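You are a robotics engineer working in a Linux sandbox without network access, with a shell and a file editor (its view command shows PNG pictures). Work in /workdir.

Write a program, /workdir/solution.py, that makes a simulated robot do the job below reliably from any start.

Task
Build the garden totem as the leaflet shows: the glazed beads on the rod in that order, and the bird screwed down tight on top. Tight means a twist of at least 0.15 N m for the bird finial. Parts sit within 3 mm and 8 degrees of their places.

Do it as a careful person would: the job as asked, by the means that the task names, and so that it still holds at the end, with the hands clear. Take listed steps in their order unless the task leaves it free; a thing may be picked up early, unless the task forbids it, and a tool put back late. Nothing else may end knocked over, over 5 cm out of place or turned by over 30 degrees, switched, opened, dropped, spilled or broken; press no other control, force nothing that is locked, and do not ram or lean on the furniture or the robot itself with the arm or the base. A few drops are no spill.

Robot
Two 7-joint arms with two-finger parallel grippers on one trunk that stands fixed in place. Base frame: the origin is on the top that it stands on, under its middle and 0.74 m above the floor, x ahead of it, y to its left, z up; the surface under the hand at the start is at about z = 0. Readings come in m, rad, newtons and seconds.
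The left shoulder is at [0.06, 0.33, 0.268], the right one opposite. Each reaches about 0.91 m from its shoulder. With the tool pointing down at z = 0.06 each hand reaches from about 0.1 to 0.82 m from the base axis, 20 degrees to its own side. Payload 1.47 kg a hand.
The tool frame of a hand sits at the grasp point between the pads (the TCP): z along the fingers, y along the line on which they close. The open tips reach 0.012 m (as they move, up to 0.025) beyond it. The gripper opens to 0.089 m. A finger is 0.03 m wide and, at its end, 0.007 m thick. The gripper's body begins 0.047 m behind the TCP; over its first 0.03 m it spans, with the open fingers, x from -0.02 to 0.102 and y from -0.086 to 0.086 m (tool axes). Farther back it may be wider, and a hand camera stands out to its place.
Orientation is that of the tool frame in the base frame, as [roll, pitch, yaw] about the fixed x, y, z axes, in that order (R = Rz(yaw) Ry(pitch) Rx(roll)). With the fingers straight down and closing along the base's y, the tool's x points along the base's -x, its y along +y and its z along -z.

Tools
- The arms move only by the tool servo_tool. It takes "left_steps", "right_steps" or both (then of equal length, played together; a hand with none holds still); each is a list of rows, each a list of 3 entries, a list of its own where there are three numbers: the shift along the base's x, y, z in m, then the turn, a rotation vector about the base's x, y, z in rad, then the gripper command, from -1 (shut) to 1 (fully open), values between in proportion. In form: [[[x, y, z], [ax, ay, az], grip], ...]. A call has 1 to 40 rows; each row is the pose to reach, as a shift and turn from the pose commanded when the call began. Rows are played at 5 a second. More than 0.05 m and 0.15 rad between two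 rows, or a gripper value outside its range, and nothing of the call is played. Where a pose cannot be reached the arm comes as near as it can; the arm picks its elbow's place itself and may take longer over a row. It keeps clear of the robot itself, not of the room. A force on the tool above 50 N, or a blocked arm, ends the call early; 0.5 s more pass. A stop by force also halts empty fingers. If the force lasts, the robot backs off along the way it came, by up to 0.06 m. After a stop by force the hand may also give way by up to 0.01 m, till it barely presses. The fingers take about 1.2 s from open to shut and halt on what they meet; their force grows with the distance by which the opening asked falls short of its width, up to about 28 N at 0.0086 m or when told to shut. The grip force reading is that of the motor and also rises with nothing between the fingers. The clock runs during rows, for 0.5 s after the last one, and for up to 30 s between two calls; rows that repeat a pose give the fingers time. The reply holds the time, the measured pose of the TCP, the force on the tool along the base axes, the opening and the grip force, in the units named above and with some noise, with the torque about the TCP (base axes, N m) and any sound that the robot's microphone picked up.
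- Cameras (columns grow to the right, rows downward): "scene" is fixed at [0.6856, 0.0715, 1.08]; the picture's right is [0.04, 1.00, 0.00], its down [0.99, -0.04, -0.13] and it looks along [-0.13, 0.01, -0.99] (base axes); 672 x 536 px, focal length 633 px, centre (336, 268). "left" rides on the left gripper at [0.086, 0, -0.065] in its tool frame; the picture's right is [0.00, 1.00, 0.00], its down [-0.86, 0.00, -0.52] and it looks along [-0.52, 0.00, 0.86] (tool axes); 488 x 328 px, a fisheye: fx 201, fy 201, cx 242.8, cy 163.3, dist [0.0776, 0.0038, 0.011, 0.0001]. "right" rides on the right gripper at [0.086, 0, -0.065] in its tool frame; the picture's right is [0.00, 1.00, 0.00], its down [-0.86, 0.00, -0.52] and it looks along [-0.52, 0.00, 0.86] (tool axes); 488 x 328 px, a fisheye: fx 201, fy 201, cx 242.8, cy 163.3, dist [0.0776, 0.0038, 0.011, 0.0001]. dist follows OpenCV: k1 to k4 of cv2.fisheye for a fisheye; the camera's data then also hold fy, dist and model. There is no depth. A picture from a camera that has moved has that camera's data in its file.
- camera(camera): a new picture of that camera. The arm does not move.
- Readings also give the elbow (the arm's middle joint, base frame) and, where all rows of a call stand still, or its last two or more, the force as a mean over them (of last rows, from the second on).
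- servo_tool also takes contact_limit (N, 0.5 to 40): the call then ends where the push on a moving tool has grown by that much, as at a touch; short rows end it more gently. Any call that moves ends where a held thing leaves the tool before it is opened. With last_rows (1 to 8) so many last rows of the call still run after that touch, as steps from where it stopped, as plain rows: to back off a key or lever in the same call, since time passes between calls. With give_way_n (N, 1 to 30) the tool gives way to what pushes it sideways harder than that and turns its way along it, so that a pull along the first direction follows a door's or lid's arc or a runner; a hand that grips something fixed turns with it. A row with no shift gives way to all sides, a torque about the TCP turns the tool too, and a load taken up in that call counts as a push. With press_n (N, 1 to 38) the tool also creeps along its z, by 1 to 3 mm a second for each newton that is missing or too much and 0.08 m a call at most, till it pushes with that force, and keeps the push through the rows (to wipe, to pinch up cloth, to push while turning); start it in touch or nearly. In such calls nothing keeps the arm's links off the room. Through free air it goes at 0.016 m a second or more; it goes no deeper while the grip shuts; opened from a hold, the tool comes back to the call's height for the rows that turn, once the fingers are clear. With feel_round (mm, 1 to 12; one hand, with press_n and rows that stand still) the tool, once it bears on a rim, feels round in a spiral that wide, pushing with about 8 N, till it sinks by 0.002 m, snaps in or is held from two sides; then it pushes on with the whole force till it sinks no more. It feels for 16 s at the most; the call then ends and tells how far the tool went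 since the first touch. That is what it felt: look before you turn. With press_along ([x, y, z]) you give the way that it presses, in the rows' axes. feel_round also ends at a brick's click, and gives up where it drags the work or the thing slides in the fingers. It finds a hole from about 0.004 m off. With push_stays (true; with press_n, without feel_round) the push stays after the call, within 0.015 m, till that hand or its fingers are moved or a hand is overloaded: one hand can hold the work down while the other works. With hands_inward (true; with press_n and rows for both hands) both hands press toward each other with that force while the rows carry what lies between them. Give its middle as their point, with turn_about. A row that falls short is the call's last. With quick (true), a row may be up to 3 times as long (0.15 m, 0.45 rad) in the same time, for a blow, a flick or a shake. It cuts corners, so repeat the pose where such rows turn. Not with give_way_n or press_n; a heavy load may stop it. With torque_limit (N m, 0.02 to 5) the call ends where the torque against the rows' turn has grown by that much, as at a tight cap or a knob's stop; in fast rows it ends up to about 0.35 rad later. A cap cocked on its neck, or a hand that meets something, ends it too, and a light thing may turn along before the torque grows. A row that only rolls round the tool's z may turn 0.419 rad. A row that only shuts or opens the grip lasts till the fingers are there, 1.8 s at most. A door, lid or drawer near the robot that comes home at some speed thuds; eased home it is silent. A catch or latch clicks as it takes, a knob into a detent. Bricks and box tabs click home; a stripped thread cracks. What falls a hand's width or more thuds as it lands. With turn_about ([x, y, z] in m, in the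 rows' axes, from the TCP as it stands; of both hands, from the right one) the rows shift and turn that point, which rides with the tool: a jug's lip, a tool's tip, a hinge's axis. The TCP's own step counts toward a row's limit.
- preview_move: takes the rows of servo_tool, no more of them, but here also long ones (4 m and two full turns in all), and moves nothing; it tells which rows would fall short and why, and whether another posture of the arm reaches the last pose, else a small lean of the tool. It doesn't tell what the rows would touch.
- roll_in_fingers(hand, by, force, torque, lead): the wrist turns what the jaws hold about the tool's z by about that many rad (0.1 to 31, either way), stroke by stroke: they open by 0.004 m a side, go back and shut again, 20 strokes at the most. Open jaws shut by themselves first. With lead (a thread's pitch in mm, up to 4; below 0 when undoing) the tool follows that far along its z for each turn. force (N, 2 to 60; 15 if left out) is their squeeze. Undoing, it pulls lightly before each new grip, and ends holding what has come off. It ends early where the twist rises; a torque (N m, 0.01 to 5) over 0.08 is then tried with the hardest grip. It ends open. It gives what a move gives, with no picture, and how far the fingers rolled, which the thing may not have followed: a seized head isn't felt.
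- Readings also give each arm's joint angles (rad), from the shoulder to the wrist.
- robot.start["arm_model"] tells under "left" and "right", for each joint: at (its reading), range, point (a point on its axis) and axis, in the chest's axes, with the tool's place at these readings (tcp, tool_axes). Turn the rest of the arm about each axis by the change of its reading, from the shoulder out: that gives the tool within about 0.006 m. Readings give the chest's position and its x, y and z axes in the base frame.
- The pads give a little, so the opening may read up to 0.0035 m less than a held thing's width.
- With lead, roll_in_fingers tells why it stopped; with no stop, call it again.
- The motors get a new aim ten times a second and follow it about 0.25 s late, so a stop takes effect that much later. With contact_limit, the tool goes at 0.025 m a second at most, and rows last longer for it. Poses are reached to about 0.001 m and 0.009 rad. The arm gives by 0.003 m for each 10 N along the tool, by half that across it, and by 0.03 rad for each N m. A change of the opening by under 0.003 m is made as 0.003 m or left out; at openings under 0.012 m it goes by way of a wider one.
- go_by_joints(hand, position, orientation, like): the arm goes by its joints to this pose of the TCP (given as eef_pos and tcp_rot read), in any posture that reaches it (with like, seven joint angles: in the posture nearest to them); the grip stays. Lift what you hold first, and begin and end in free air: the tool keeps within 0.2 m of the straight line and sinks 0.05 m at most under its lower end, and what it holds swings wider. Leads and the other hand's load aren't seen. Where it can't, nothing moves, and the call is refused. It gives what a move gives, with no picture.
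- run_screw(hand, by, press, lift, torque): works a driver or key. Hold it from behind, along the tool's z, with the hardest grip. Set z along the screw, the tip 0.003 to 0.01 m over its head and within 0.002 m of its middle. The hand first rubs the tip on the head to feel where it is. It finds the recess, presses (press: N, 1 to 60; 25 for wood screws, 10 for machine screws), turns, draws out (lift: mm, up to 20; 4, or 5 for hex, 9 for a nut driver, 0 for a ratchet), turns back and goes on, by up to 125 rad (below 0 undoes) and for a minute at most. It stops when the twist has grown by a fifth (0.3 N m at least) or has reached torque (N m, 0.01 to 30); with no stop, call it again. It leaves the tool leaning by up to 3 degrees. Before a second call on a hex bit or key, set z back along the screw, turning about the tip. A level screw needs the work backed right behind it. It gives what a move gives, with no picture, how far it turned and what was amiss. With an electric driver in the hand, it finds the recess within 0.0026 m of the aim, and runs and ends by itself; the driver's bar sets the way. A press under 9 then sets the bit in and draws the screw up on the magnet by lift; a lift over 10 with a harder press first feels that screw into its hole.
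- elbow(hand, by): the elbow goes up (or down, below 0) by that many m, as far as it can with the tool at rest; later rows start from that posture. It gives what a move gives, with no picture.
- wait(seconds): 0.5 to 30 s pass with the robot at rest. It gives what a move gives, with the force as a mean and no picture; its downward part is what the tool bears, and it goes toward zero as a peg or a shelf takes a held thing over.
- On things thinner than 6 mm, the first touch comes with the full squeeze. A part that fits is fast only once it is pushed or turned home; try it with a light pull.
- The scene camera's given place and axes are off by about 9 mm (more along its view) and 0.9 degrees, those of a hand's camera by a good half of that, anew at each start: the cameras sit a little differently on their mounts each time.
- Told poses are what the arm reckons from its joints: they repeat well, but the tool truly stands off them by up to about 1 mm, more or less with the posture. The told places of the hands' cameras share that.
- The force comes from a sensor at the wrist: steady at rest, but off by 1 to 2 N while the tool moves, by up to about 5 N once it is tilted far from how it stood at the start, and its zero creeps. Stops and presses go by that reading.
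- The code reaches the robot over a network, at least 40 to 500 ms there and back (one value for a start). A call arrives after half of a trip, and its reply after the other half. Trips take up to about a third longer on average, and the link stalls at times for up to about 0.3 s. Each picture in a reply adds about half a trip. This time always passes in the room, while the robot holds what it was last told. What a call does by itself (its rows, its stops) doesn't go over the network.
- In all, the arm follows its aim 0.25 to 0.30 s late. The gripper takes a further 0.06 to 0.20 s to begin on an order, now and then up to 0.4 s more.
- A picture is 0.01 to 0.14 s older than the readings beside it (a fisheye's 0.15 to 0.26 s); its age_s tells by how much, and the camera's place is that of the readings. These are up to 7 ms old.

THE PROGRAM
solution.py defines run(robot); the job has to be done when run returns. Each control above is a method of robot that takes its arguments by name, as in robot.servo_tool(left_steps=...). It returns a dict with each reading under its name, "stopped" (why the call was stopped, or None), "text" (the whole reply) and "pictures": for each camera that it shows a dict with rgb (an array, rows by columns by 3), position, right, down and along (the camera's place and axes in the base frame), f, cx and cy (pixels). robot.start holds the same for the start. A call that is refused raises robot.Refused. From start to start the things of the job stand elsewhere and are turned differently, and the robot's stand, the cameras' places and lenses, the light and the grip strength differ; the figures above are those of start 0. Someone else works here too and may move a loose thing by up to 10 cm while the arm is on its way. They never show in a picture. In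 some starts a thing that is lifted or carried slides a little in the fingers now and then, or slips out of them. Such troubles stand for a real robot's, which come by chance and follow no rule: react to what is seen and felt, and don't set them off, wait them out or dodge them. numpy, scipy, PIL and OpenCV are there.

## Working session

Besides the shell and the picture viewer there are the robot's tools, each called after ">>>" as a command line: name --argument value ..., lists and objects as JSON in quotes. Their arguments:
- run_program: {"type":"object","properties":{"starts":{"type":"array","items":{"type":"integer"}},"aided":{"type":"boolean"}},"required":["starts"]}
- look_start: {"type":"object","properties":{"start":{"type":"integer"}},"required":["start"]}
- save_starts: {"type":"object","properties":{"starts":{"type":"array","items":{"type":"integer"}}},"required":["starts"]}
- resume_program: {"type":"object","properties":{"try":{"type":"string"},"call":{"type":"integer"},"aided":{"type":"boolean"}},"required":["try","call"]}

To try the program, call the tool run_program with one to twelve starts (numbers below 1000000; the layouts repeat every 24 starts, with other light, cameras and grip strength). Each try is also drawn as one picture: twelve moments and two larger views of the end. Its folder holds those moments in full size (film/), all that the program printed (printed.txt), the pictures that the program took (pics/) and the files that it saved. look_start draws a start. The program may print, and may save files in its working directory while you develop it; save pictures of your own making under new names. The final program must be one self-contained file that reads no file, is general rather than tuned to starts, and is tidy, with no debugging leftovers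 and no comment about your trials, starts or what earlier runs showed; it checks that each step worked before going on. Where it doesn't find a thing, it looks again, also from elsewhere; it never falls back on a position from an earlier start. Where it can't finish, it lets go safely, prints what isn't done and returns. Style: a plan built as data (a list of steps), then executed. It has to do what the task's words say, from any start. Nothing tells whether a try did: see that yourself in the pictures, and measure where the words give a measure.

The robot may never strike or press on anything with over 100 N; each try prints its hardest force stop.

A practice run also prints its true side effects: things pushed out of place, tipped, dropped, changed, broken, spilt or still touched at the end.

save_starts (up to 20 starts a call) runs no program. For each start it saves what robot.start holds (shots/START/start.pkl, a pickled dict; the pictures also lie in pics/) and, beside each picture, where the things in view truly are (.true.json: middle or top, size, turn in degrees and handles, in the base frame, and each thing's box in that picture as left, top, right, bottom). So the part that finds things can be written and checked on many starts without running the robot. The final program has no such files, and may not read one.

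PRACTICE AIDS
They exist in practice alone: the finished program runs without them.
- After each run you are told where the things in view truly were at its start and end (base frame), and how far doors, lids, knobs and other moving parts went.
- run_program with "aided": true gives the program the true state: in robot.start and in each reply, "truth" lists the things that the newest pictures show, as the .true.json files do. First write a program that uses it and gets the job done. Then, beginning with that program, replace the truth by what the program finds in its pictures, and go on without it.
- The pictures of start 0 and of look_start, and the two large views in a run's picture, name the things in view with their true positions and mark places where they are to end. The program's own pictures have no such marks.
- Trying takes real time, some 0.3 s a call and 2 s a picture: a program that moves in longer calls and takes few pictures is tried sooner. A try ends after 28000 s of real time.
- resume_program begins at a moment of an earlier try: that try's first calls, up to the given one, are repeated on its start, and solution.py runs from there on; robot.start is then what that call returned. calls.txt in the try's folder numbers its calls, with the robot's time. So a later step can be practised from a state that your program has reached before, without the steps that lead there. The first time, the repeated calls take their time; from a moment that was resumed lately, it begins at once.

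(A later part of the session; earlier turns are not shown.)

View /workdir/view/log.png

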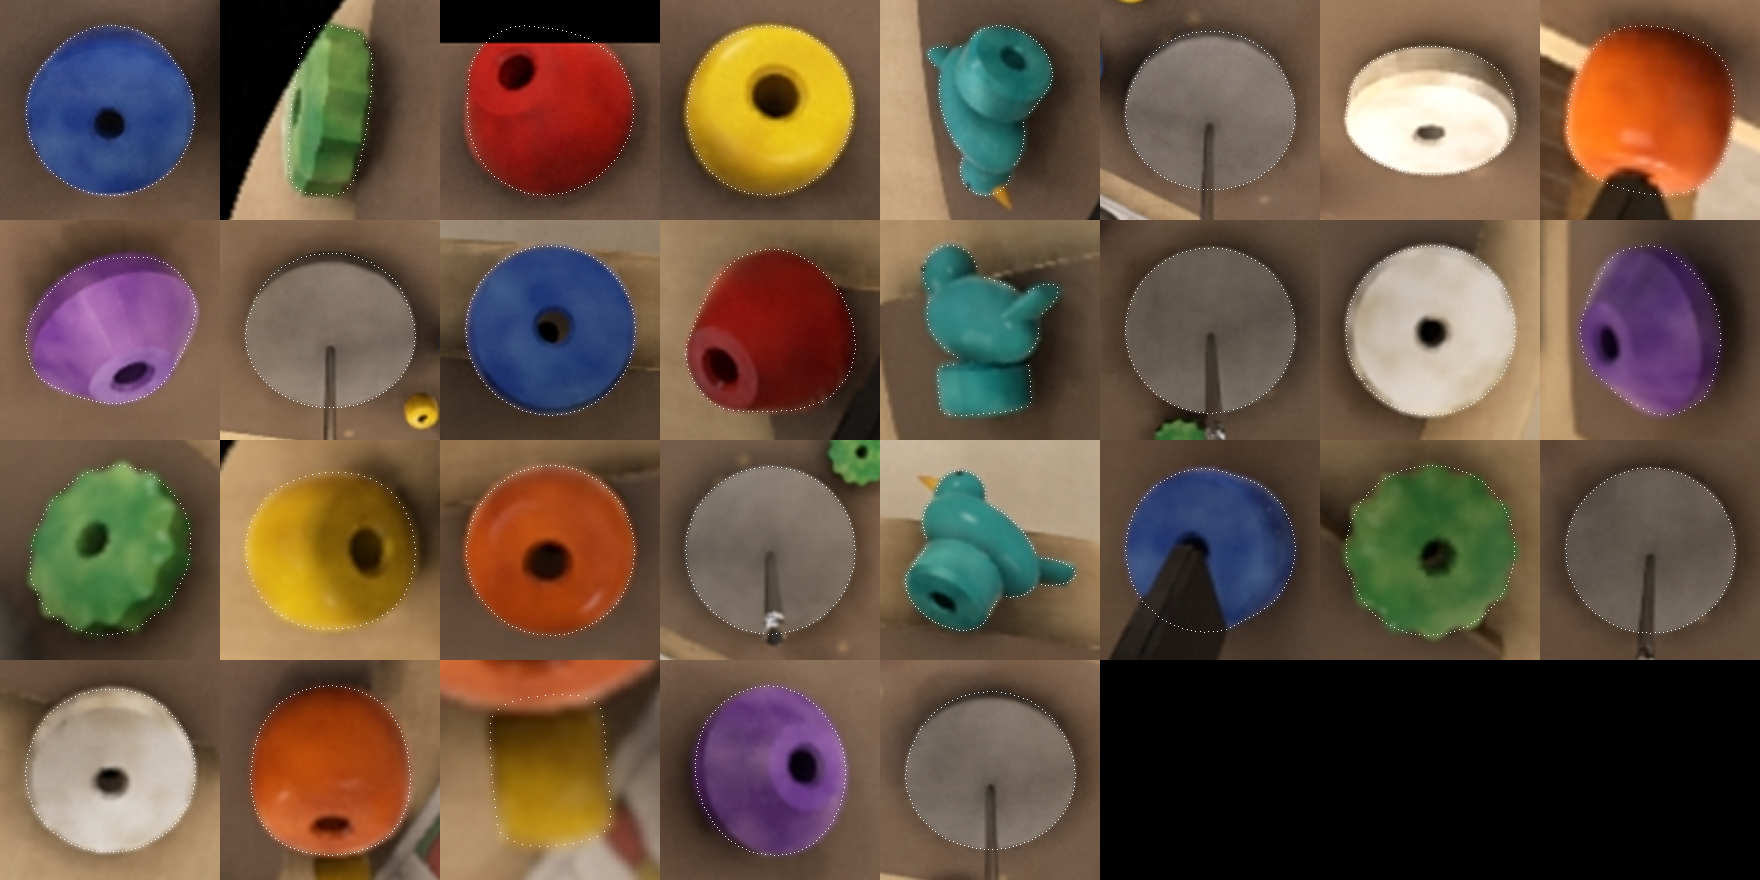

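```bash
cd /workdir && ls -la . src dev runs | head -80
```

```text
.:
total 72
drwxr-xr-x 10 agent agent  4096 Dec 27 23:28 .
drwxr-xr-x 22 root  root   4096 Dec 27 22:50 ..
drwxr-xr-x  2 agent agent  4096 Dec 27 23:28 __pycache__
drwxr-xr-x  2 agent agent  4096 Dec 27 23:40 dev
drwxr-xr-x  2 agent agent  4096 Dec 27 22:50 pics
drwxr-xr-x  7 agent agent  4096 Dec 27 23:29 runs
drwxr-xr-x 41 agent agent  4096 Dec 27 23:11 shots
-rw-r--r--  1 agent agent 25153 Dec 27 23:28 solution.py
drwxr-xr-x  2 agent agent  4096 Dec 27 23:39 src
drwxr-xr-x  3 agent agent  4096 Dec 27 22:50 start0
drwxr-xr-x  2 agent agent  4096 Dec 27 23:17 view

dev:
total 64
drwxr-xr-x  2 agent agent 4096 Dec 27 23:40 .
drwxr-xr-x 10 agent agent 4096 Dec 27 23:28 ..
-rw-r--r--  1 agent agent 1970 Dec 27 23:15 base0.py
-rw-r--r--  1 agent agent 4565 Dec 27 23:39 bundle.py
-rw-r--r--  1 agent agent 2611 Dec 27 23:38 colstats.py
-rw-r--r--  1 agent agent 3051 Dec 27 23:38 devtools.py
-rw-r--r--  1 agent agent 1411 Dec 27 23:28 exp_calib.py
-rw-r--r--  1 agent agent 2862 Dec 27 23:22 fitbird.py
-rw-r--r--  1 agent agent 1233 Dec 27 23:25 kin0.py
-rw-r--r--  1 agent agent  972 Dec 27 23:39 lib.py
-rw-r--r--  1 agent agent  770 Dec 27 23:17 logsheet.py
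-rwxr-xr-x  1 agent agent  151 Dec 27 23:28 mk.sh
-rw-r--r--  1 agent agent 1185 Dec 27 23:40 mounts.pkl
-rw-r--r--  1 agent agent  563 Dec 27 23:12 sheet.py
-rw-r--r--  1 agent agent 3099 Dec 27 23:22 vis0.py

runs:
total 28
drwxr-xr-x  7 agent agent 4096 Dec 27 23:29 .
drwxr-xr-x 10 agent agent 4096 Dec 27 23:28 ..
drwxr-xr-x  3 agent agent 4096 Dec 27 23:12 003_start1
drwxr-xr-x  4 agent agent 4096 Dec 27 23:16 004_start1
drwxr-xr-x  4 agent agent 4096 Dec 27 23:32 005_start1
drwxr-xr-x  4 agent agent 4096 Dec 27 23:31 005_start23
drwxr-xr-x  4 agent agent 4096 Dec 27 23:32 005_start7

src:
total 48
drwxr-xr-x  2 agent agent  4096 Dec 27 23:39 .
drwxr-xr-x 10 agent agent  4096 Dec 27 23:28 ..
-rw-r--r--  1 agent agent  2417 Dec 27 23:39 10_geometry.py
-rw-r--r--  1 agent agent  3021 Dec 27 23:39 20_things.py
-rw-r--r--  1 agent agent  9306 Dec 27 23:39 30_vision.py
-rw-r--r--  1 agent agent  2392 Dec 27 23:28 40_room.py
-rw-r--r--  1 agent agent  3522 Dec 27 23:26 50_chain.py
-rw-r--r--  1 agent agent 10868 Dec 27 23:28 60_arm.py
```

```bash
cd /workdir && cat src/10_geometry.py src/20_things.py src/30_vision.py
```

```text
import numpy as np
import cv2
from scipy.ndimage import map_coordinates
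from scipy.spatial.transform import Rotation

UP = np.array([0.0, 0.0, 1.0])
MM = 0.001


class Trouble(Exception):
    """An attempt did not work; the step may be tried again."""


# ---------------------------------------------------------------- geometry

def unit(v):
    v = np.asarray(v, float)
    return v / np.maximum(np.linalg.norm(v, axis=-1, keepdims=True), 1e-12)


def turn(vector):
    return Rotation.from_rotvec(vector).as_matrix()


def turn_vector(matrix):
    return Rotation.from_matrix(matrix).as_rotvec()


def angle_between(a, b):
    return float(np.arccos(np.clip(unit(a) @ unit(b), -1, 1)))


def swing(a, b):
    """The shortest turn that takes direction a to direction b."""
    axis = np.cross(a, b)
    if np.linalg.norm(axis) < 1e-9:
        axis = np.cross(a, [0.36, 0.48, 0.8])
    return turn(unit(axis) * angle_between(a, b))


def spread_directions(count):
    """Directions spread evenly over the sphere."""
    z = 1 - 2 * (np.arange(count) + 0.5) / count
    angle = np.arange(count) * np.pi * (3 - np.sqrt(5))
    return np.c_[np.sqrt(1 - z * z) * np.cos(angle), np.sqrt(1 - z * z) * np.sin(angle), z]


def leaning(heading, lean):
    """Tool axes with the fingers leaning toward a heading; the camera is on the low side for lean > 0."""
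    z = np.array([np.sin(lean) * np.cos(heading), np.sin(lean) * np.sin(heading), -np.cos(lean)])
    y = np.array([-np.sin(heading), np.cos(heading), 0.0])
    return np.column_stack([np.cross(y, z), y, z])


class Pose:
    """A place p with axes R."""

    def __init__(self, p, R=np.eye(3)):
        self.p, self.R = np.array(p, float), np.array(R, float)

    def __matmul__(self, other):
        return Pose(self.p + self.R @ other.p, self.R @ other.R)

    def inverse(self):
        return Pose(-self.R.T @ self.p, self.R.T)

    def shifted(self, by):
        return Pose(self.p + by, self.R)

    def outward(self, points):
        return np.asarray(points) @ self.R.T + self.p

    def inward(self, points):
        return (np.asarray(points) - self.p) @ self.R

    def toward(self, other, share):
        return Pose(self.p + share * (other.p - self.p), turn(share * turn_vector(other.R @ self.R.T)) @ self.R)

    @property
    def axis(self):
        return self.R[:, 2]

    @property
    def tilt(self):
        return angle_between(self.axis, UP)


# ---------------------------------------------------------------- the things of the job

class Turned:
    """A convex solid of revolution about z, from (height, radius) pairs in mm."""

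    def __init__(self, rings):
        self.z, self.r = np.array(rings, float).T * MM
        angle = np.linspace(0, 2 * np.pi, 48, endpoint=False)
        self.points = np.vstack([np.c_[r * np.cos(angle), r * np.sin(angle), np.full(48, z)]
                                 for z, r in zip(self.z, self.r)])

    def reach(self, directions):
        sideways = np.hypot(directions[:, 0], directions[:, 1])
        return (np.outer(directions[:, 2], self.z) + np.outer(sideways, self.r)).max(1)


class Ellipsoid:
    """An ellipsoid in the xz plane: middle and half axes in mm, nose-up pitch in degrees."""

    def __init__(self, x, z, pitch, half_axes):
        self.middle = np.array([x, 0, z]) * MM
        self.axes = turn([0, -np.radians(pitch), 0]) @ np.diag(half_axes) * MM
        self.points = self.middle + spread_directions(400) @ self.axes.T

    def reach(self, directions):
        return directions @ self.middle + np.linalg.norm(directions @ self.axes, axis=1)


class Shape:
    """A thing as a union of convex solids, and its glaze as an OpenCV hue band with a least saturation."""

    def __init__(self, solids, glaze):
        self.solids, self.glaze = solids, glaze
        self.points = np.vstack([solid.points for solid in solids])
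        self.height = np.ptp(self.points[:, 2])
        self.radius = np.hypot(self.points[:, 0], self.points[:, 1]).max()

    def depth(self, R):
        """How far the shape reaches below its middle when it is turned by R."""
        return -(self.points @ R[2]).min()


def bead(upper_rings, glaze):
    """A bead that is the same either way up."""
    return Shape([Turned([(-z, r) for z, r in upper_rings[::-1]] + upper_rings)], glaze)


SHAPES = {
    "drum": bead([(12, 27.5), (16, 27), (19, 25)], (100, 122, 70)),
    "disc": bead([(3, 29.5), (6, 29), (8, 28)], None),
    "ball": bead([(4, 24), (10, 23), (15, 20.5), (18, 18), (20, 15)], (5, 14, 160)),
    "fluted": bead([(4, 26), (7, 25.5), (9, 24)], (30, 70, 65)),
    "cone": Shape([Turned([(-16.5, 23), (-14, 24.5), (-10, 25), (-4, 23), (5, 19), (16.5, 12.5)])], (172, 4, 130)),
    "barrel": bead([(3, 18), (8, 17.3), (11, 16), (13, 14)], (17, 30, 165)),
    "lozenge": bead([(2, 25), (9, 19), (17, 11)], (126, 155, 70)),
    "bird": Shape([Turned([(-27, 13.5), (-25.5, 14.5), (-15, 14.5), (-13.5, 13.5)]),
                   Ellipsoid(-0.9, 0.8, 14.4, [23.7, 12.6, 14]),
                   Ellipsoid(14, 18, 0, [9.3, 9.3, 9.3]),
                   Ellipsoid(-24, 4.5, -30, [13, 6.5, 3.5])], (74, 98, 70)),
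}
FOOT = Shape([Turned([(12, 75), (42, 75)])], None)
BOARD = np.array([0.31, 0.14, 0.012])       # half length, half width, height
FOOT_RADIUS, FOOT_TOP = 0.075, 0.042
ROD_RADIUS, ROD_TOP = 0.004, 0.228
LEAFLET = np.array([0.21, 0.0965, 0.265])   # half width, half depth, height; it faces its own +y


# ---------------------------------------------------------------- pictures

class View:
    """One picture. `mount` is a one-element list with the camera's offset from its told place."""

    def __init__(self, picture, mount):
        self.rgb = np.ascontiguousarray(picture["rgb"])
        axes = np.column_stack([picture["right"], picture["down"], picture["along"]])
        self.told = Pose(picture["position"], Rotation.from_matrix(axes).as_matrix())
        self.mount = mount
        self.focal = np.array([picture["f"], picture.get("fy", picture["f"])])
        self.centre = np.array([picture["cx"], picture["cy"]])
        self.fisheye = picture.get("model") == "fisheye"
        self.angles = np.linspace(0, 1.5, 1500)
        self.radii = (self.angles * np.polyval(np.r_[picture["dist"][::-1], 1], self.angles ** 2)
                      if self.fisheye else np.tan(self.angles))
        smooth = cv2.GaussianBlur(self.rgb, (0, 0), 0.7)
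        self.hsv = cv2.cvtColor(smooth, cv2.COLOR_RGB2HSV)
        logs = np.log(smooth.astype(np.float32) + 1)
        self.light = logs[..., 1]
        self.green = self.light - (logs[..., 0] + logs[..., 2]) / 2
        warmth = logs[..., 0] - logs[..., 2]
        brown = warmth[(warmth > 0.33) & (warmth < 0.8) & (np.abs(self.green) < 0.12) & (self.hsv[..., 2] > 60)]
        self.warmth = warmth - (np.median(brown) if len(brown) > 500 else 0.5)
        self.masks = {}

    @property
    def pose(self):
        return self.told @ self.mount[0]

    def rays(self, pixels):
        """Directions of pixels in the camera's own axes."""
        flat = (pixels - self.centre) / self.focal
        angle = np.interp(np.linalg.norm(flat, axis=-1, keepdims=True), self.radii, self.angles)
        return np.concatenate([unit(flat) * np.sin(angle), np.cos(angle)], -1)

    def pixels_of_rays(self, rays):
        angle = np.arctan2(np.linalg.norm(rays[..., :2], axis=-1, keepdims=True), rays[..., 2:])
        return self.centre + self.focal * unit(rays[..., :2]) * np.interp(angle, self.angles, self.radii)

    def pixels(self, points):
        return self.pixels_of_rays(self.pose.inward(points))

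    def on_level(self, pixels, z):
        """Where the pixels' rays meet the height z."""
        pose = self.pose
        rays = self.rays(pixels) @ pose.R.T
        return pose.p + rays * (z - pose.p[2]) / np.minimum(rays[..., 2:], -1e-3)

    def shows(self, pixels, border=4):
        """Which pixels lie in the picture, off the lens's dark rim and the gripper's body."""
        height, width = self.rgb.shape[:2]
        inside = ((pixels > border) & (pixels < [width - 1 - border, height - 1 - border])).all(-1)
        if self.fisheye:
            inside &= (np.linalg.norm(pixels - self.centre, axis=-1) < 0.46 * width) & (pixels[..., 1] < 0.89 * height)
        return inside

    def sample(self, image, pixels, order=1):
        return map_coordinates(image, [pixels[..., 1], pixels[..., 0]], order=order, mode="nearest", output=float)

    def mask(self, glaze):
        """Pixels of a glaze: a hue band and least saturation, or for None, anything greyer than the bench."""
        if glaze not in self.masks:
            hue, saturation, value = np.moveaxis(self.hsv, -1, 0)
            if glaze is None:
                found = (self.warmth < -0.14) & (self.warmth > -0.7) & (np.abs(self.green) < 0.1) & (value > 48)
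            else:
                low, high, least = glaze
                found = ((hue.astype(int) - low) % 180 <= (high - low) % 180) & (saturation > least) & (value > 30)
            self.masks[glaze] = found.astype(np.uint8)
        return self.masks[glaze]


# ---------------------------------------------------------------- fitting a shape's outline

def outline(view, shape, pose, spacing=2.5):
    """The shape's outline in a view: rays and outward normals in camera axes, and the solid that each touches."""
    local = view.pose.inverse() @ pose
    frame = swing(UP, unit(local.p))
    hulls = []
    for solid in shape.solids:
        points = local.outward(solid.points) @ frame
        flat = (points[:, :2] / np.maximum(points[:, 2:], 1e-3)).astype(np.float32)
        corners = cv2.convexHull(flat)[:, 0].astype(float)
        sides = np.roll(corners, -1, 0) - corners
        hulls.append((corners, sides, unit(sides[:, ::-1] * [1, -1])))
    rays, normals, owners = [], [], []
    for k, (corners, sides, outward) in enumerate(hulls):
        way = np.r_[0, np.cumsum(np.linalg.norm(sides, axis=1))]
        count = int(np.clip(way[-1] * view.focal[0] / spacing, 16, 120))
        at = (np.arange(count) + 0.5) * way[-1] / count
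        side = np.searchsorted(way, at) - 1
        flat = corners[side] + unit(sides[side]) * (at - way[side])[:, None]
        free = np.ones(count, bool)
        for j, (other, _, facing) in enumerate(hulls):
            if j != k:
                free &= ((flat[:, None] - other) * facing).sum(-1).max(1) > 1.5 / view.focal[0]
        flat, facing = flat[free], outward[side][free]
        rays.append(unit(np.c_[flat, np.ones(len(flat))]) @ frame.T)
        normals.append(unit(np.c_[facing, -(facing * flat).sum(1)]) @ frame.T)
        owners.append(np.full(len(flat), k))
    return np.vstack(rays), np.vstack(normals), np.concatenate(owners)


class Edges:
    """The edge found in a view along a shape's expected outline, as planes through the camera."""

    def __init__(self, view, shape, pose, search, held=False):
        rays, normals, owners = outline(view, shape, pose)
        pixels = view.pixels_of_rays(rays)
        across = unit(view.pixels_of_rays(rays + 1e-3 * normals) - pixels)
        offsets = np.arange(-search - 2.5, search + 2.6, 0.5)
        glazed = view.sample(view.mask(shape.glaze), pixels[:, None] + across[:, None] * offsets[:, None])
        windows = np.lib.stride_tricks.sliding_window_view(glazed, 11, axis=1)
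        step = windows[..., :5].mean(-1) - windows[..., 6:].mean(-1)
        best = np.argmax(step - 0.15 * (offsets[5:-5] / search) ** 2, axis=1)
        found = pixels + across * offsets[5:-5][best, None]
        fine = np.arange(-3, 3.01, 0.25)
        for _ in range(2):
            line = found[:, None] + across[:, None] * fine[:, None]
            colours = np.stack([view.sample(view.rgb[..., k], line) for k in range(3)], -1)
            outside = colours[:, -3:].mean(1)
            contrast = colours[:, :3].mean(1) - outside
            share = ((colours - outside[:, None]) * contrast[:, None]).sum(-1) / ((contrast ** 2).sum(1) + 1)[:, None]
            found = found + across * np.clip(np.clip(share, 0, 1).sum(1) * 0.25 - 3.125, -1.2, 1.2)[:, None]
        visible = view.shows(pixels) & view.shows(found)
        if not held:
            visible &= outside.max(1) > 36
        good = visible & (step[np.arange(len(best)), best] > 0.55) & (np.linalg.norm(contrast, axis=1) > 12)
        measured = view.rays(found[good])
        self.view, self.expected, self.visible = view, len(rays), int(visible.sum())
        self.normals = unit(normals[good] - measured * (normals[good] * measured).sum(1, keepdims=True))
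        self.owners = owners[good]

    def misses(self, shape, pose, mount):
        """By how many pixels each found edge lies outside the shape."""
        camera = pose.inverse() @ self.view.told @ mount
        normals = self.normals @ camera.R.T
        reach = np.zeros(len(normals))
        for k, solid in enumerate(shape.solids):
            reach[self.owners == k] = solid.reach(normals[self.owners == k])
        return (normals @ camera.p - reach) * self.view.focal[0] / np.linalg.norm(camera.p)


def nudged(pose, change):
    """A pose shifted along and turned about its own axes."""
    return pose @ Pose(change[:3], turn(change[3:]))


def least_change(misses, spreads, rounds=3, scale=0.5):
    """Robust least squares for a small change whose terms are expected to be about as large as `spreads`."""
    free = np.flatnonzero(spreads)
    change, basis = np.zeros(len(spreads)), np.diag(spreads)[free]
    for _ in range(rounds):
        now = misses(change)
        slopes = np.array([(misses(change + 1e-3 * b) - now) * 1e3 for b in basis])
        weighted = slopes / (1 + (now / scale) ** 2)
        step = np.linalg.solve(weighted @ slopes.T + np.eye(len(free)), weighted @ now + change[free] / spreads[free])
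        change = change - step @ basis
    return change


class Fit:
    """A shape's pose, fitted to its outline in some views. `spreads` tells how free each term of the pose is."""

    def __init__(self, shape, pose, views, spreads, searches=(8, 4, 2.5), held=False):
        self.shape, self.pose = shape, pose
        for search in searches:
            self.edges = [Edges(view, shape, self.pose, search, held) for view in views]
            self.pose = nudged(self.pose, least_change(lambda c: self.misses(nudged(self.pose, c)),
                                                       np.array(spreads), scale=search / 5))
        agreement = 1 / (1 + (self.misses(self.pose) / 0.8) ** 2)
        expected = sum(max(e.visible, 0.6 * e.expected) for e in self.edges)
        self.quality = float(agreement.sum() / expected)

    def misses(self, pose):
        return np.concatenate([e.misses(self.shape, pose, e.view.mount[0]) for e in self.edges])
```

```bash
cd /workdir && cat src/40_room.py src/50_chain.py src/60_arm.py
```

```text
# ---------------------------------------------------------------- what is where

def cylinder_gap(points, radius, low, high):
    """Distance from points to a cylinder about the z axis; negative inside."""
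    side = np.hypot(points[..., 0], points[..., 1]) - radius
    end = np.maximum(low - points[..., 2], points[..., 2] - high)
    return np.hypot(np.maximum(side, 0), np.maximum(end, 0)) + np.minimum(np.maximum(side, end), 0)


class Room:
    """The places of all things, as far as they are known."""

    def __init__(self):
        self.board = self.foot = self.leaflet = None
        self.loose = {}
        self.stack = []

    def stack_top(self):
        return FOOT_TOP + sum(SHAPES[name].height for name in self.stack)

    def support(self, p):
        """Height of the surface under a point."""
        return BOARD[2] if (np.abs(self.board.inward(p)[:2]) < BOARD[:2]).all() else 0.0

    def ground_gap(self, points):
        """Distance to the table and the board."""
        over = np.abs(self.board.inward(points)) - BOARD - [2 * MM, 2 * MM, 0]
        board = np.linalg.norm(np.maximum(over, 0), axis=-1) + np.minimum(over.max(-1), 0)
        return np.minimum(points[..., 2], board)

    def totem_gap(self, points):
        local = points - [self.foot.p[0], self.foot.p[1], 0]
        gap = np.minimum(cylinder_gap(local, FOOT_RADIUS + MM, 0, FOOT_TOP),
                         cylinder_gap(local, ROD_RADIUS, 0, ROD_TOP))
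        level = FOOT_TOP
        for name in self.stack:
            level += SHAPES[name].height
            gap = np.minimum(gap, cylinder_gap(local, SHAPES[name].radius, 0, level))
        return gap

    def things_gap(self, points, skip=None):
        """Distance to the leaflet and the loose parts, less an allowance for how well they are known."""
        u, v, w = np.moveaxis(self.leaflet.inward(points), -1, 0)
        face = unit([LEAFLET[2], 2 * LEAFLET[1]])
        gap = np.maximum.reduce([np.abs(u) - LEAFLET[0], -v - LEAFLET[1], w - LEAFLET[2], v - LEAFLET[1],
                                 (v - LEAFLET[1]) * face[0] + w * face[1]]) - 8 * MM
        for name, pose in self.loose.items():
            if name != skip:
                shape, local = SHAPES[name], pose.inward(points)
                gap = np.minimum(gap, cylinder_gap(local, shape.radius, -shape.height / 2, shape.height / 2) - 3 * MM)
        return gap


# ---------------------------------------------------------------- arm kinematics

class Chain:
    """Kinematics of one arm from the robot's own description, for many postures at once."""

    SEEDS = np.array([[0.0, 0.2, 0.0, 1.7, 0.0, 1.2, 0.0],
                      [1.2, -0.6, -0.9, 2.0, -0.5, 1.5, 0.0],
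                      [-1.2, -0.4, 1.0, 2.0, 0.4, 1.4, 0.0],
                      [-0.5, 0.7, 0.8, 1.5, -0.6, 1.3, 0.0],
                      [0.4, 0.6, -0.6, 1.5, 0.5, 1.3, 0.0]])

    def __init__(self, model, chest):
        self.at = np.array(model["at"])
        self.low, self.high = np.array(model["range"]).T
        self.points = np.array(model["point"]) + chest
        self.axes = unit(model["axis"])
        self.ends = np.vstack([self.points[1:], np.array(model["tcp"]) + chest])
        self.tool = Rotation.from_matrix(np.array(model["tool_axes"]).T).as_matrix()
        self.skew = np.cross(np.eye(3)[None], self.axes[:, None])
        self.shoulder = self.points[0]

    def forward(self, q):
        """Tool places, tool axes, joint points and joint axes for rows of joint angles."""
        change = (q - self.at)[:, :, None, None]
        R, p = np.broadcast_to(np.eye(3), (len(q), 3, 3)), np.broadcast_to(self.shoulder, (len(q), 3))
        points, axes = [], []
        for j, K in enumerate(self.skew):
            points.append(p)
            axes.append(R @ self.axes[j])
            R = R @ (np.eye(3) + np.sin(change[:, j]) * K + (1 - np.cos(change[:, j])) * (K @ K))
            p = p + R @ (self.ends[j] - self.points[j])
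        return p, R @ self.tool, np.stack(points, 1), np.stack(axes, 1)

    def follow(self, q, p_goal, R_goal, rounds):
        """Least joint motion from q to the goals; also tells which of them were reached."""
        q = q.copy()
        for k in range(rounds + 1):
            p, R, points, axes = self.forward(q)
            miss = np.hstack([p_goal - p, 0.3 * turn_vector(R_goal @ R.transpose(0, 2, 1))])
            if k == rounds:
                return q, np.linalg.norm(miss, axis=1) < 0.5 * MM
            J = np.concatenate([np.cross(axes, p[:, None] - points), 0.3 * axes], 2)
            step = (J @ np.linalg.solve(J.transpose(0, 2, 1) @ J + 1e-4 * np.eye(6), miss[..., None]))[..., 0]
            q += step * np.minimum(1, 0.4 / np.maximum(np.abs(step).max(1, keepdims=True), 1e-9))
            q[:, :6] = np.clip(q[:, :6], self.low[:6], self.high[:6])

    def postures(self, poses, near):
        """Several postures for each tool pose: the joint angles, and the number of the pose each belongs to."""
        p = np.array([pose.p for pose in poses])
        R = np.array([pose.R for pose in poses])
        reach = p - 0.25 * R[:, :, 2] - self.shoulder
        q = np.tile(np.vstack([self.SEEDS, near]), (len(poses), 1, 1))
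        q[:, :-1, 0] += (self.axes[0, 2] * np.arctan2(reach[:, 1], reach[:, 0]))[:, None]
        owner = np.repeat(np.arange(len(poses)), q.shape[1])
        q, p, R = q.reshape(-1, 7), p[owner], R[owner]
        _, now, _, axes = self.forward(q)
        q[:, 6] += np.arctan2((np.cross(now[:, :, 1], R[:, :, 1]) * axes[:, 6]).sum(1),
                              (now[:, :, 1] * R[:, :, 1]).sum(1))
        q, reached = self.follow(q, p, R, 16)
        q[:, 6] = (q[:, 6] + np.pi) % (2 * np.pi) - np.pi
        return q[reached], owner[reached]

    def spare(self, q):
        """How far the joints are from the nearest end of their range."""
        return np.minimum(q - self.low, self.high - q).min(-1)


# ---------------------------------------------------------------- one arm

OPEN = 0.0888
TRAVEL_ROOM = 0.02


def finger_tip(gap):
    """How far the finger tips reach beyond the TCP at an opening."""
    return np.sqrt(0.055 ** 2 - (gap / 2 - 0.009) ** 2) - 0.030


def grid(xs, ys, zs):
    return np.stack(np.meshgrid(xs, ys, zs), -1).reshape(-1, 3)


def finger_points(gap):
    """Points on both fingers, in tool axes."""
    tip, across = finger_tip(gap), [-0.015, 0.0, 0.015]
    one = np.vstack([grid(across, [0, 0.007], [0]), grid(across[::2], [0, 0.008], [-0.014]),
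                     grid(across[::2], [0, 0.014], [-0.024]), grid(across[::2], [0.02], [-0.04]),
                     grid(across, [0.034], [-0.058])]) + [0, gap / 2, tip]
    return np.vstack([one, one * [1, -1, 1]])


HAND_POINTS = np.vstack([grid([-0.02, 0.02], [-0.05, -0.025, 0, 0.025, 0.05], [-0.047, -0.077]),
                         grid([-0.02, 0.02], [-0.07, 0.07], [-0.075]),
                         grid([-0.0375, 0.0375], [-0.02, 0, 0.02], [-0.105, -0.15]),
                         grid([0.05], [-0.02, 0.02], [-0.075]),
                         grid([0.074, 0.102], [-0.02, 0, 0.02], [-0.052]),
                         grid([0.118], [-0.02, 0, 0.02], [-0.085])])
# Balls that cover the links: from joint point, to joint point, share of the way, radius.
LINK_BALLS = np.array([(0, 2, 0.0, 0.11), (0, 2, 0.35, 0.11), (0, 2, 0.7, 0.09), (3, 4, 0.0, 0.11), (3, 4, 0.25, 0.11),
                       (3, 4, 0.5, 0.085), (3, 4, 0.75, 0.09), (3, 4, 1.0, 0.085), (5, 6, 0.5, 0.07),
                       (5, 6, 1.0, 0.05)])
POST_RADIUS, COLUMN_RADIUS = 0.08, 0.068


class Arm:
    """Motion of one arm, with checks of its way against the room and the robot itself."""

    def __init__(self, robot, name, room, readings):
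        self.robot, self.name, self.room, self.readings = robot, name, room, readings
        self.chain = Chain(robot.start["arm_model"][name], np.array(robot.start["chest position"]))
        self.other = None
        self.grip = 1.0
        self.load = None

    def reading(self, key):
        return np.array(self.readings[f"{self.name}_{key}"])

    @property
    def q(self):
        return self.reading("joint angles")

    @property
    def pose(self):
        return Pose(self.reading("eef_pos"), Rotation.from_euler("xyz", self.reading("tcp_rot")).as_matrix())

    @property
    def gap(self):
        return float(self.reading("finger_gap"))

    def call(self, tool, **arguments):
        try:
            reply = getattr(self.robot, tool)(**arguments)
        except self.robot.Refused as refusal:
            raise Trouble(f"{tool} was refused: {refusal}")
        self.readings.update(reply)
        return reply

    # ---- checking postures and ways

    def balls(self, q):
        """Tool places and axes, and the middles of the link balls."""
        p, R, points, _ = self.chain.forward(q)
        a, b = points[:, LINK_BALLS[:, 0].astype(int)], points[:, LINK_BALLS[:, 1].astype(int)]
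        return p, R, a + LINK_BALLS[:, 2, None] * (b - a)

    def body_gap(self, points):
        """Distance to the robot's post, the arms' columns and the other arm."""
        p, R, balls = self.other.balls(self.other.q[None])
        centres = np.vstack([balls[0], Pose(p[0], R[0]).outward([[0, 0, -0.04], [0.06, 0, -0.09]])])
        radii = np.r_[LINK_BALLS[:, 3], 0.09, 0.06]
        gap = (np.linalg.norm(points[..., None, :] - centres, axis=-1) - radii).min(-1)
        gap = np.minimum(gap, cylinder_gap(points, POST_RADIUS, 0, 1))
        return np.minimum(gap, cylinder_gap(points - self.other.chain.shoulder * [1, 1, 0], COLUMN_RADIUS, 0, 0.3))

    def link_room(self, q):
        """Least distance of the links from everything else."""
        balls, room = self.balls(q)[2], self.room
        moving, radii = balls[:, 1:], LINK_BALLS[1:, 3]
        gap = np.minimum.reduce([room.ground_gap(moving), room.totem_gap(moving), room.things_gap(moving),
                                 self.body_gap(moving) + 0.02]) - radii
        own = cylinder_gap(balls[:, -3:] - self.chain.shoulder * [1, 1, 0], COLUMN_RADIUS, 0, 0.32)
        return np.minimum(gap.min(1), (own - LINK_BALLS[-3:, 3] + 0.02).min(1))

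    def hand_room(self, p, R, gaps, skip=None):
        """Least distance of the hand from the ground and totem, and from everything else."""
        local = np.vstack([HAND_POINTS] + [finger_points(gap) for gap in gaps])
        points = p[:, None] + local @ R.transpose(0, 2, 1)
        own = cylinder_gap(points - self.chain.shoulder * [1, 1, 0], COLUMN_RADIUS, 0, 0.32)
        return (np.minimum(self.room.ground_gap(points), self.room.totem_gap(points)).min(1),
                np.minimum(self.room.things_gap(points, skip), own).min(1))

    def free_room(self, q):
        """Least distance of the whole arm, with what it holds, from everything else."""
        p, R, _ = self.balls(q)
        gap = np.minimum.reduce([self.link_room(q), *self.hand_room(p, R, [self.gap], self.load)])
        hand = p[:, None] + np.array([[0, 0, -0.03], [0.06, 0, -0.09]]) @ R.transpose(0, 2, 1)
        gap = np.minimum(gap, self.body_gap(hand).min(1) - 0.07)
        gap = np.minimum(gap, self.room.totem_gap(hand[:, 0]) - 0.03)
        if self.load:
            held = p + 0.012 * R[:, :, 2]
            around = [self.room.ground_gap(held), self.room.totem_gap(held), self.room.things_gap(held, self.load)]
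            gap = np.minimum(gap, np.minimum.reduce(around) - 0.03)
        return gap

    def best_postures(self, ways):
        """For each way (a list of tool poses joined by straight lines) the best first posture and its cost."""
        first, owner = self.chain.postures([way[0] for way in ways], self.q)
        costs, postures = np.full(len(ways), np.inf), np.zeros((len(ways), 7))
        if not len(first):
            return costs, postures
        q, good = first, np.ones(len(first), bool)
        spare, room, moved = self.chain.spare(q), self.link_room(q), np.zeros(len(q))
        for k in range(1, len(ways[0])):
            for share in (0.33, 0.67, 1.0):
                poses = [way[k - 1].toward(way[k], share) for way in ways]
                after, reached = self.chain.follow(q, np.array([pose.p for pose in poses])[owner],
                                                   np.array([pose.R for pose in poses])[owner], 4)
                moved += np.abs(after - q).max(1)
                q, good = after, good & reached
                spare, room = np.minimum(spare, self.chain.spare(q)), np.minimum(room, self.link_room(q))
        cost = (0.15 * np.linalg.norm(first - self.q, axis=1) + 0.6 * moved
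                + 4 * np.maximum(0.5 - spare, 0) + 25 * np.maximum(0.05 - room, 0))
        cost[~good | (spare < 0.08) | (room < 0)] = np.inf
        for k in np.argsort(-cost):
            costs[owner[k]], postures[owner[k]] = cost[k], first[k]
        return costs, postures

    def legs_clear(self, starts, ends, ease):
        """Which moves by joints stay clear, and close enough to the straight line for the robot to accept them."""
        share = np.linspace(0, 1, 24)
        q = starts[:, None] + share[:, None] * (ends - starts)[:, None]
        p = self.chain.forward(q.reshape(-1, 7))[0].reshape(len(q), -1, 3)
        line = p[:, :1] + share[:, None] * (p[:, -1:] - p[:, :1])
        good = (np.linalg.norm(p - line, axis=-1).max(1) < 0.17)
        good &= p[..., 2].min(1) > np.minimum(p[:, 0, 2], p[:, -1, 2]) - 0.04
        if good.any():
            room = self.free_room(q[good].reshape(-1, 7)).reshape(good.sum(), -1)
            gone = np.linalg.norm(p[good][:, :, None] - ease[0], axis=-1)
            good[good] = (room >= np.minimum(TRAVEL_ROOM, (ease[1] + 0.15 * gone).min(-1))).all(1)
        return good

    def route(self, goal):
        """Postures that lead from the present one to the goal through free air."""
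        ends = np.array([self.q, goal])
        ease = self.chain.forward(ends)[0], self.free_room(ends) - 4 * MM
        if self.legs_clear(ends[:1], ends[1:], ease)[0]:
            return [goal]
        random = np.random.default_rng(0)
        for stops in (1, 1, 2, 2, 3, 3, 4):
            share = np.arange(1, stops + 1)[:, None] / (stops + 1)
            q = (ends[0] + share * (ends[1] - ends[0]) + random.normal(0, 0.25, (80, 1, 7))).reshape(-1, 7)
            p, R, _, _ = self.chain.forward(q)
            straight = np.tile(ease[0][0] + share * (ease[0][1] - ease[0][0]), (80, 1))
            p = straight + random.normal(0, 0.07, p.shape) * [1, 1, 0]
            p[:, 2] += random.uniform(0, 1, len(p)) * np.maximum(0.40 - p[:, 2], 0.05)
            q, reached = self.chain.follow(q, p, R, 10)
            fit = (reached & (self.chain.spare(q) > 0.1)).reshape(80, stops).all(1)
            ways = np.concatenate([np.tile(ends[0], (80, 1, 1)), q.reshape(80, stops, 7),
                                   np.tile(ends[1], (80, 1, 1))], 1)[fit]
            ways = ways[np.argsort(np.linalg.norm(np.diff(ways, axis=1), axis=-1).sum(1))]
            for k in range(stops + 1):
                if len(ways):
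                    ways = ways[self.legs_clear(ways[:, k], ways[:, k + 1], ease)]
            if len(ways):
                return list(ways[0, 1:])
        raise Trouble("no clear way for the arm")

    # ---- moving

    def travel(self, goal):
        """Go by joints to a posture."""
        for q in self.route(goal):
            p, R, _, _ = self.chain.forward(q[None])
            reply = self.call("go_by_joints", hand=self.name, position=p[0].tolist(),
                              orientation=Rotation.from_matrix(R[0]).as_euler("xyz").tolist(), like=q.tolist())
            if reply["stopped"]:
                raise Trouble(f"the arm was stopped on its way: {reply['stopped']}")

    def slide(self, *poses, step=0.03, rest=2, **limits):
        """Move the tool in straight lines through the poses; tells why it was stopped, if it was."""
        start = last = self.pose
        rows = []
        for pose in poses:
            count = max(np.linalg.norm(pose.p - last.p) / step,
                        np.linalg.norm(turn_vector(pose.R @ last.R.T)) / 0.12, 1)
            for share in np.linspace(0, 1, int(np.ceil(count)) + 1)[1:]:
                between = last.toward(pose, share)
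                rows.append([(between.p - start.p).tolist(), turn_vector(between.R @ start.R.T).tolist(), self.grip])
            last = pose
        return self.play(rows + rows[-1:] * rest, **limits)

    def play(self, rows, **limits):
        return self.call("servo_tool", **{f"{self.name}_steps": rows}, **limits)["stopped"]

    def rest(self, rows=3):
        self.play([[[0, 0, 0], [0, 0, 0], self.grip]] * rows)

    def set_gap(self, gap):
        self.grip = float(np.clip(2 * gap / OPEN - 1, -1, 1))
        self.rest()
```

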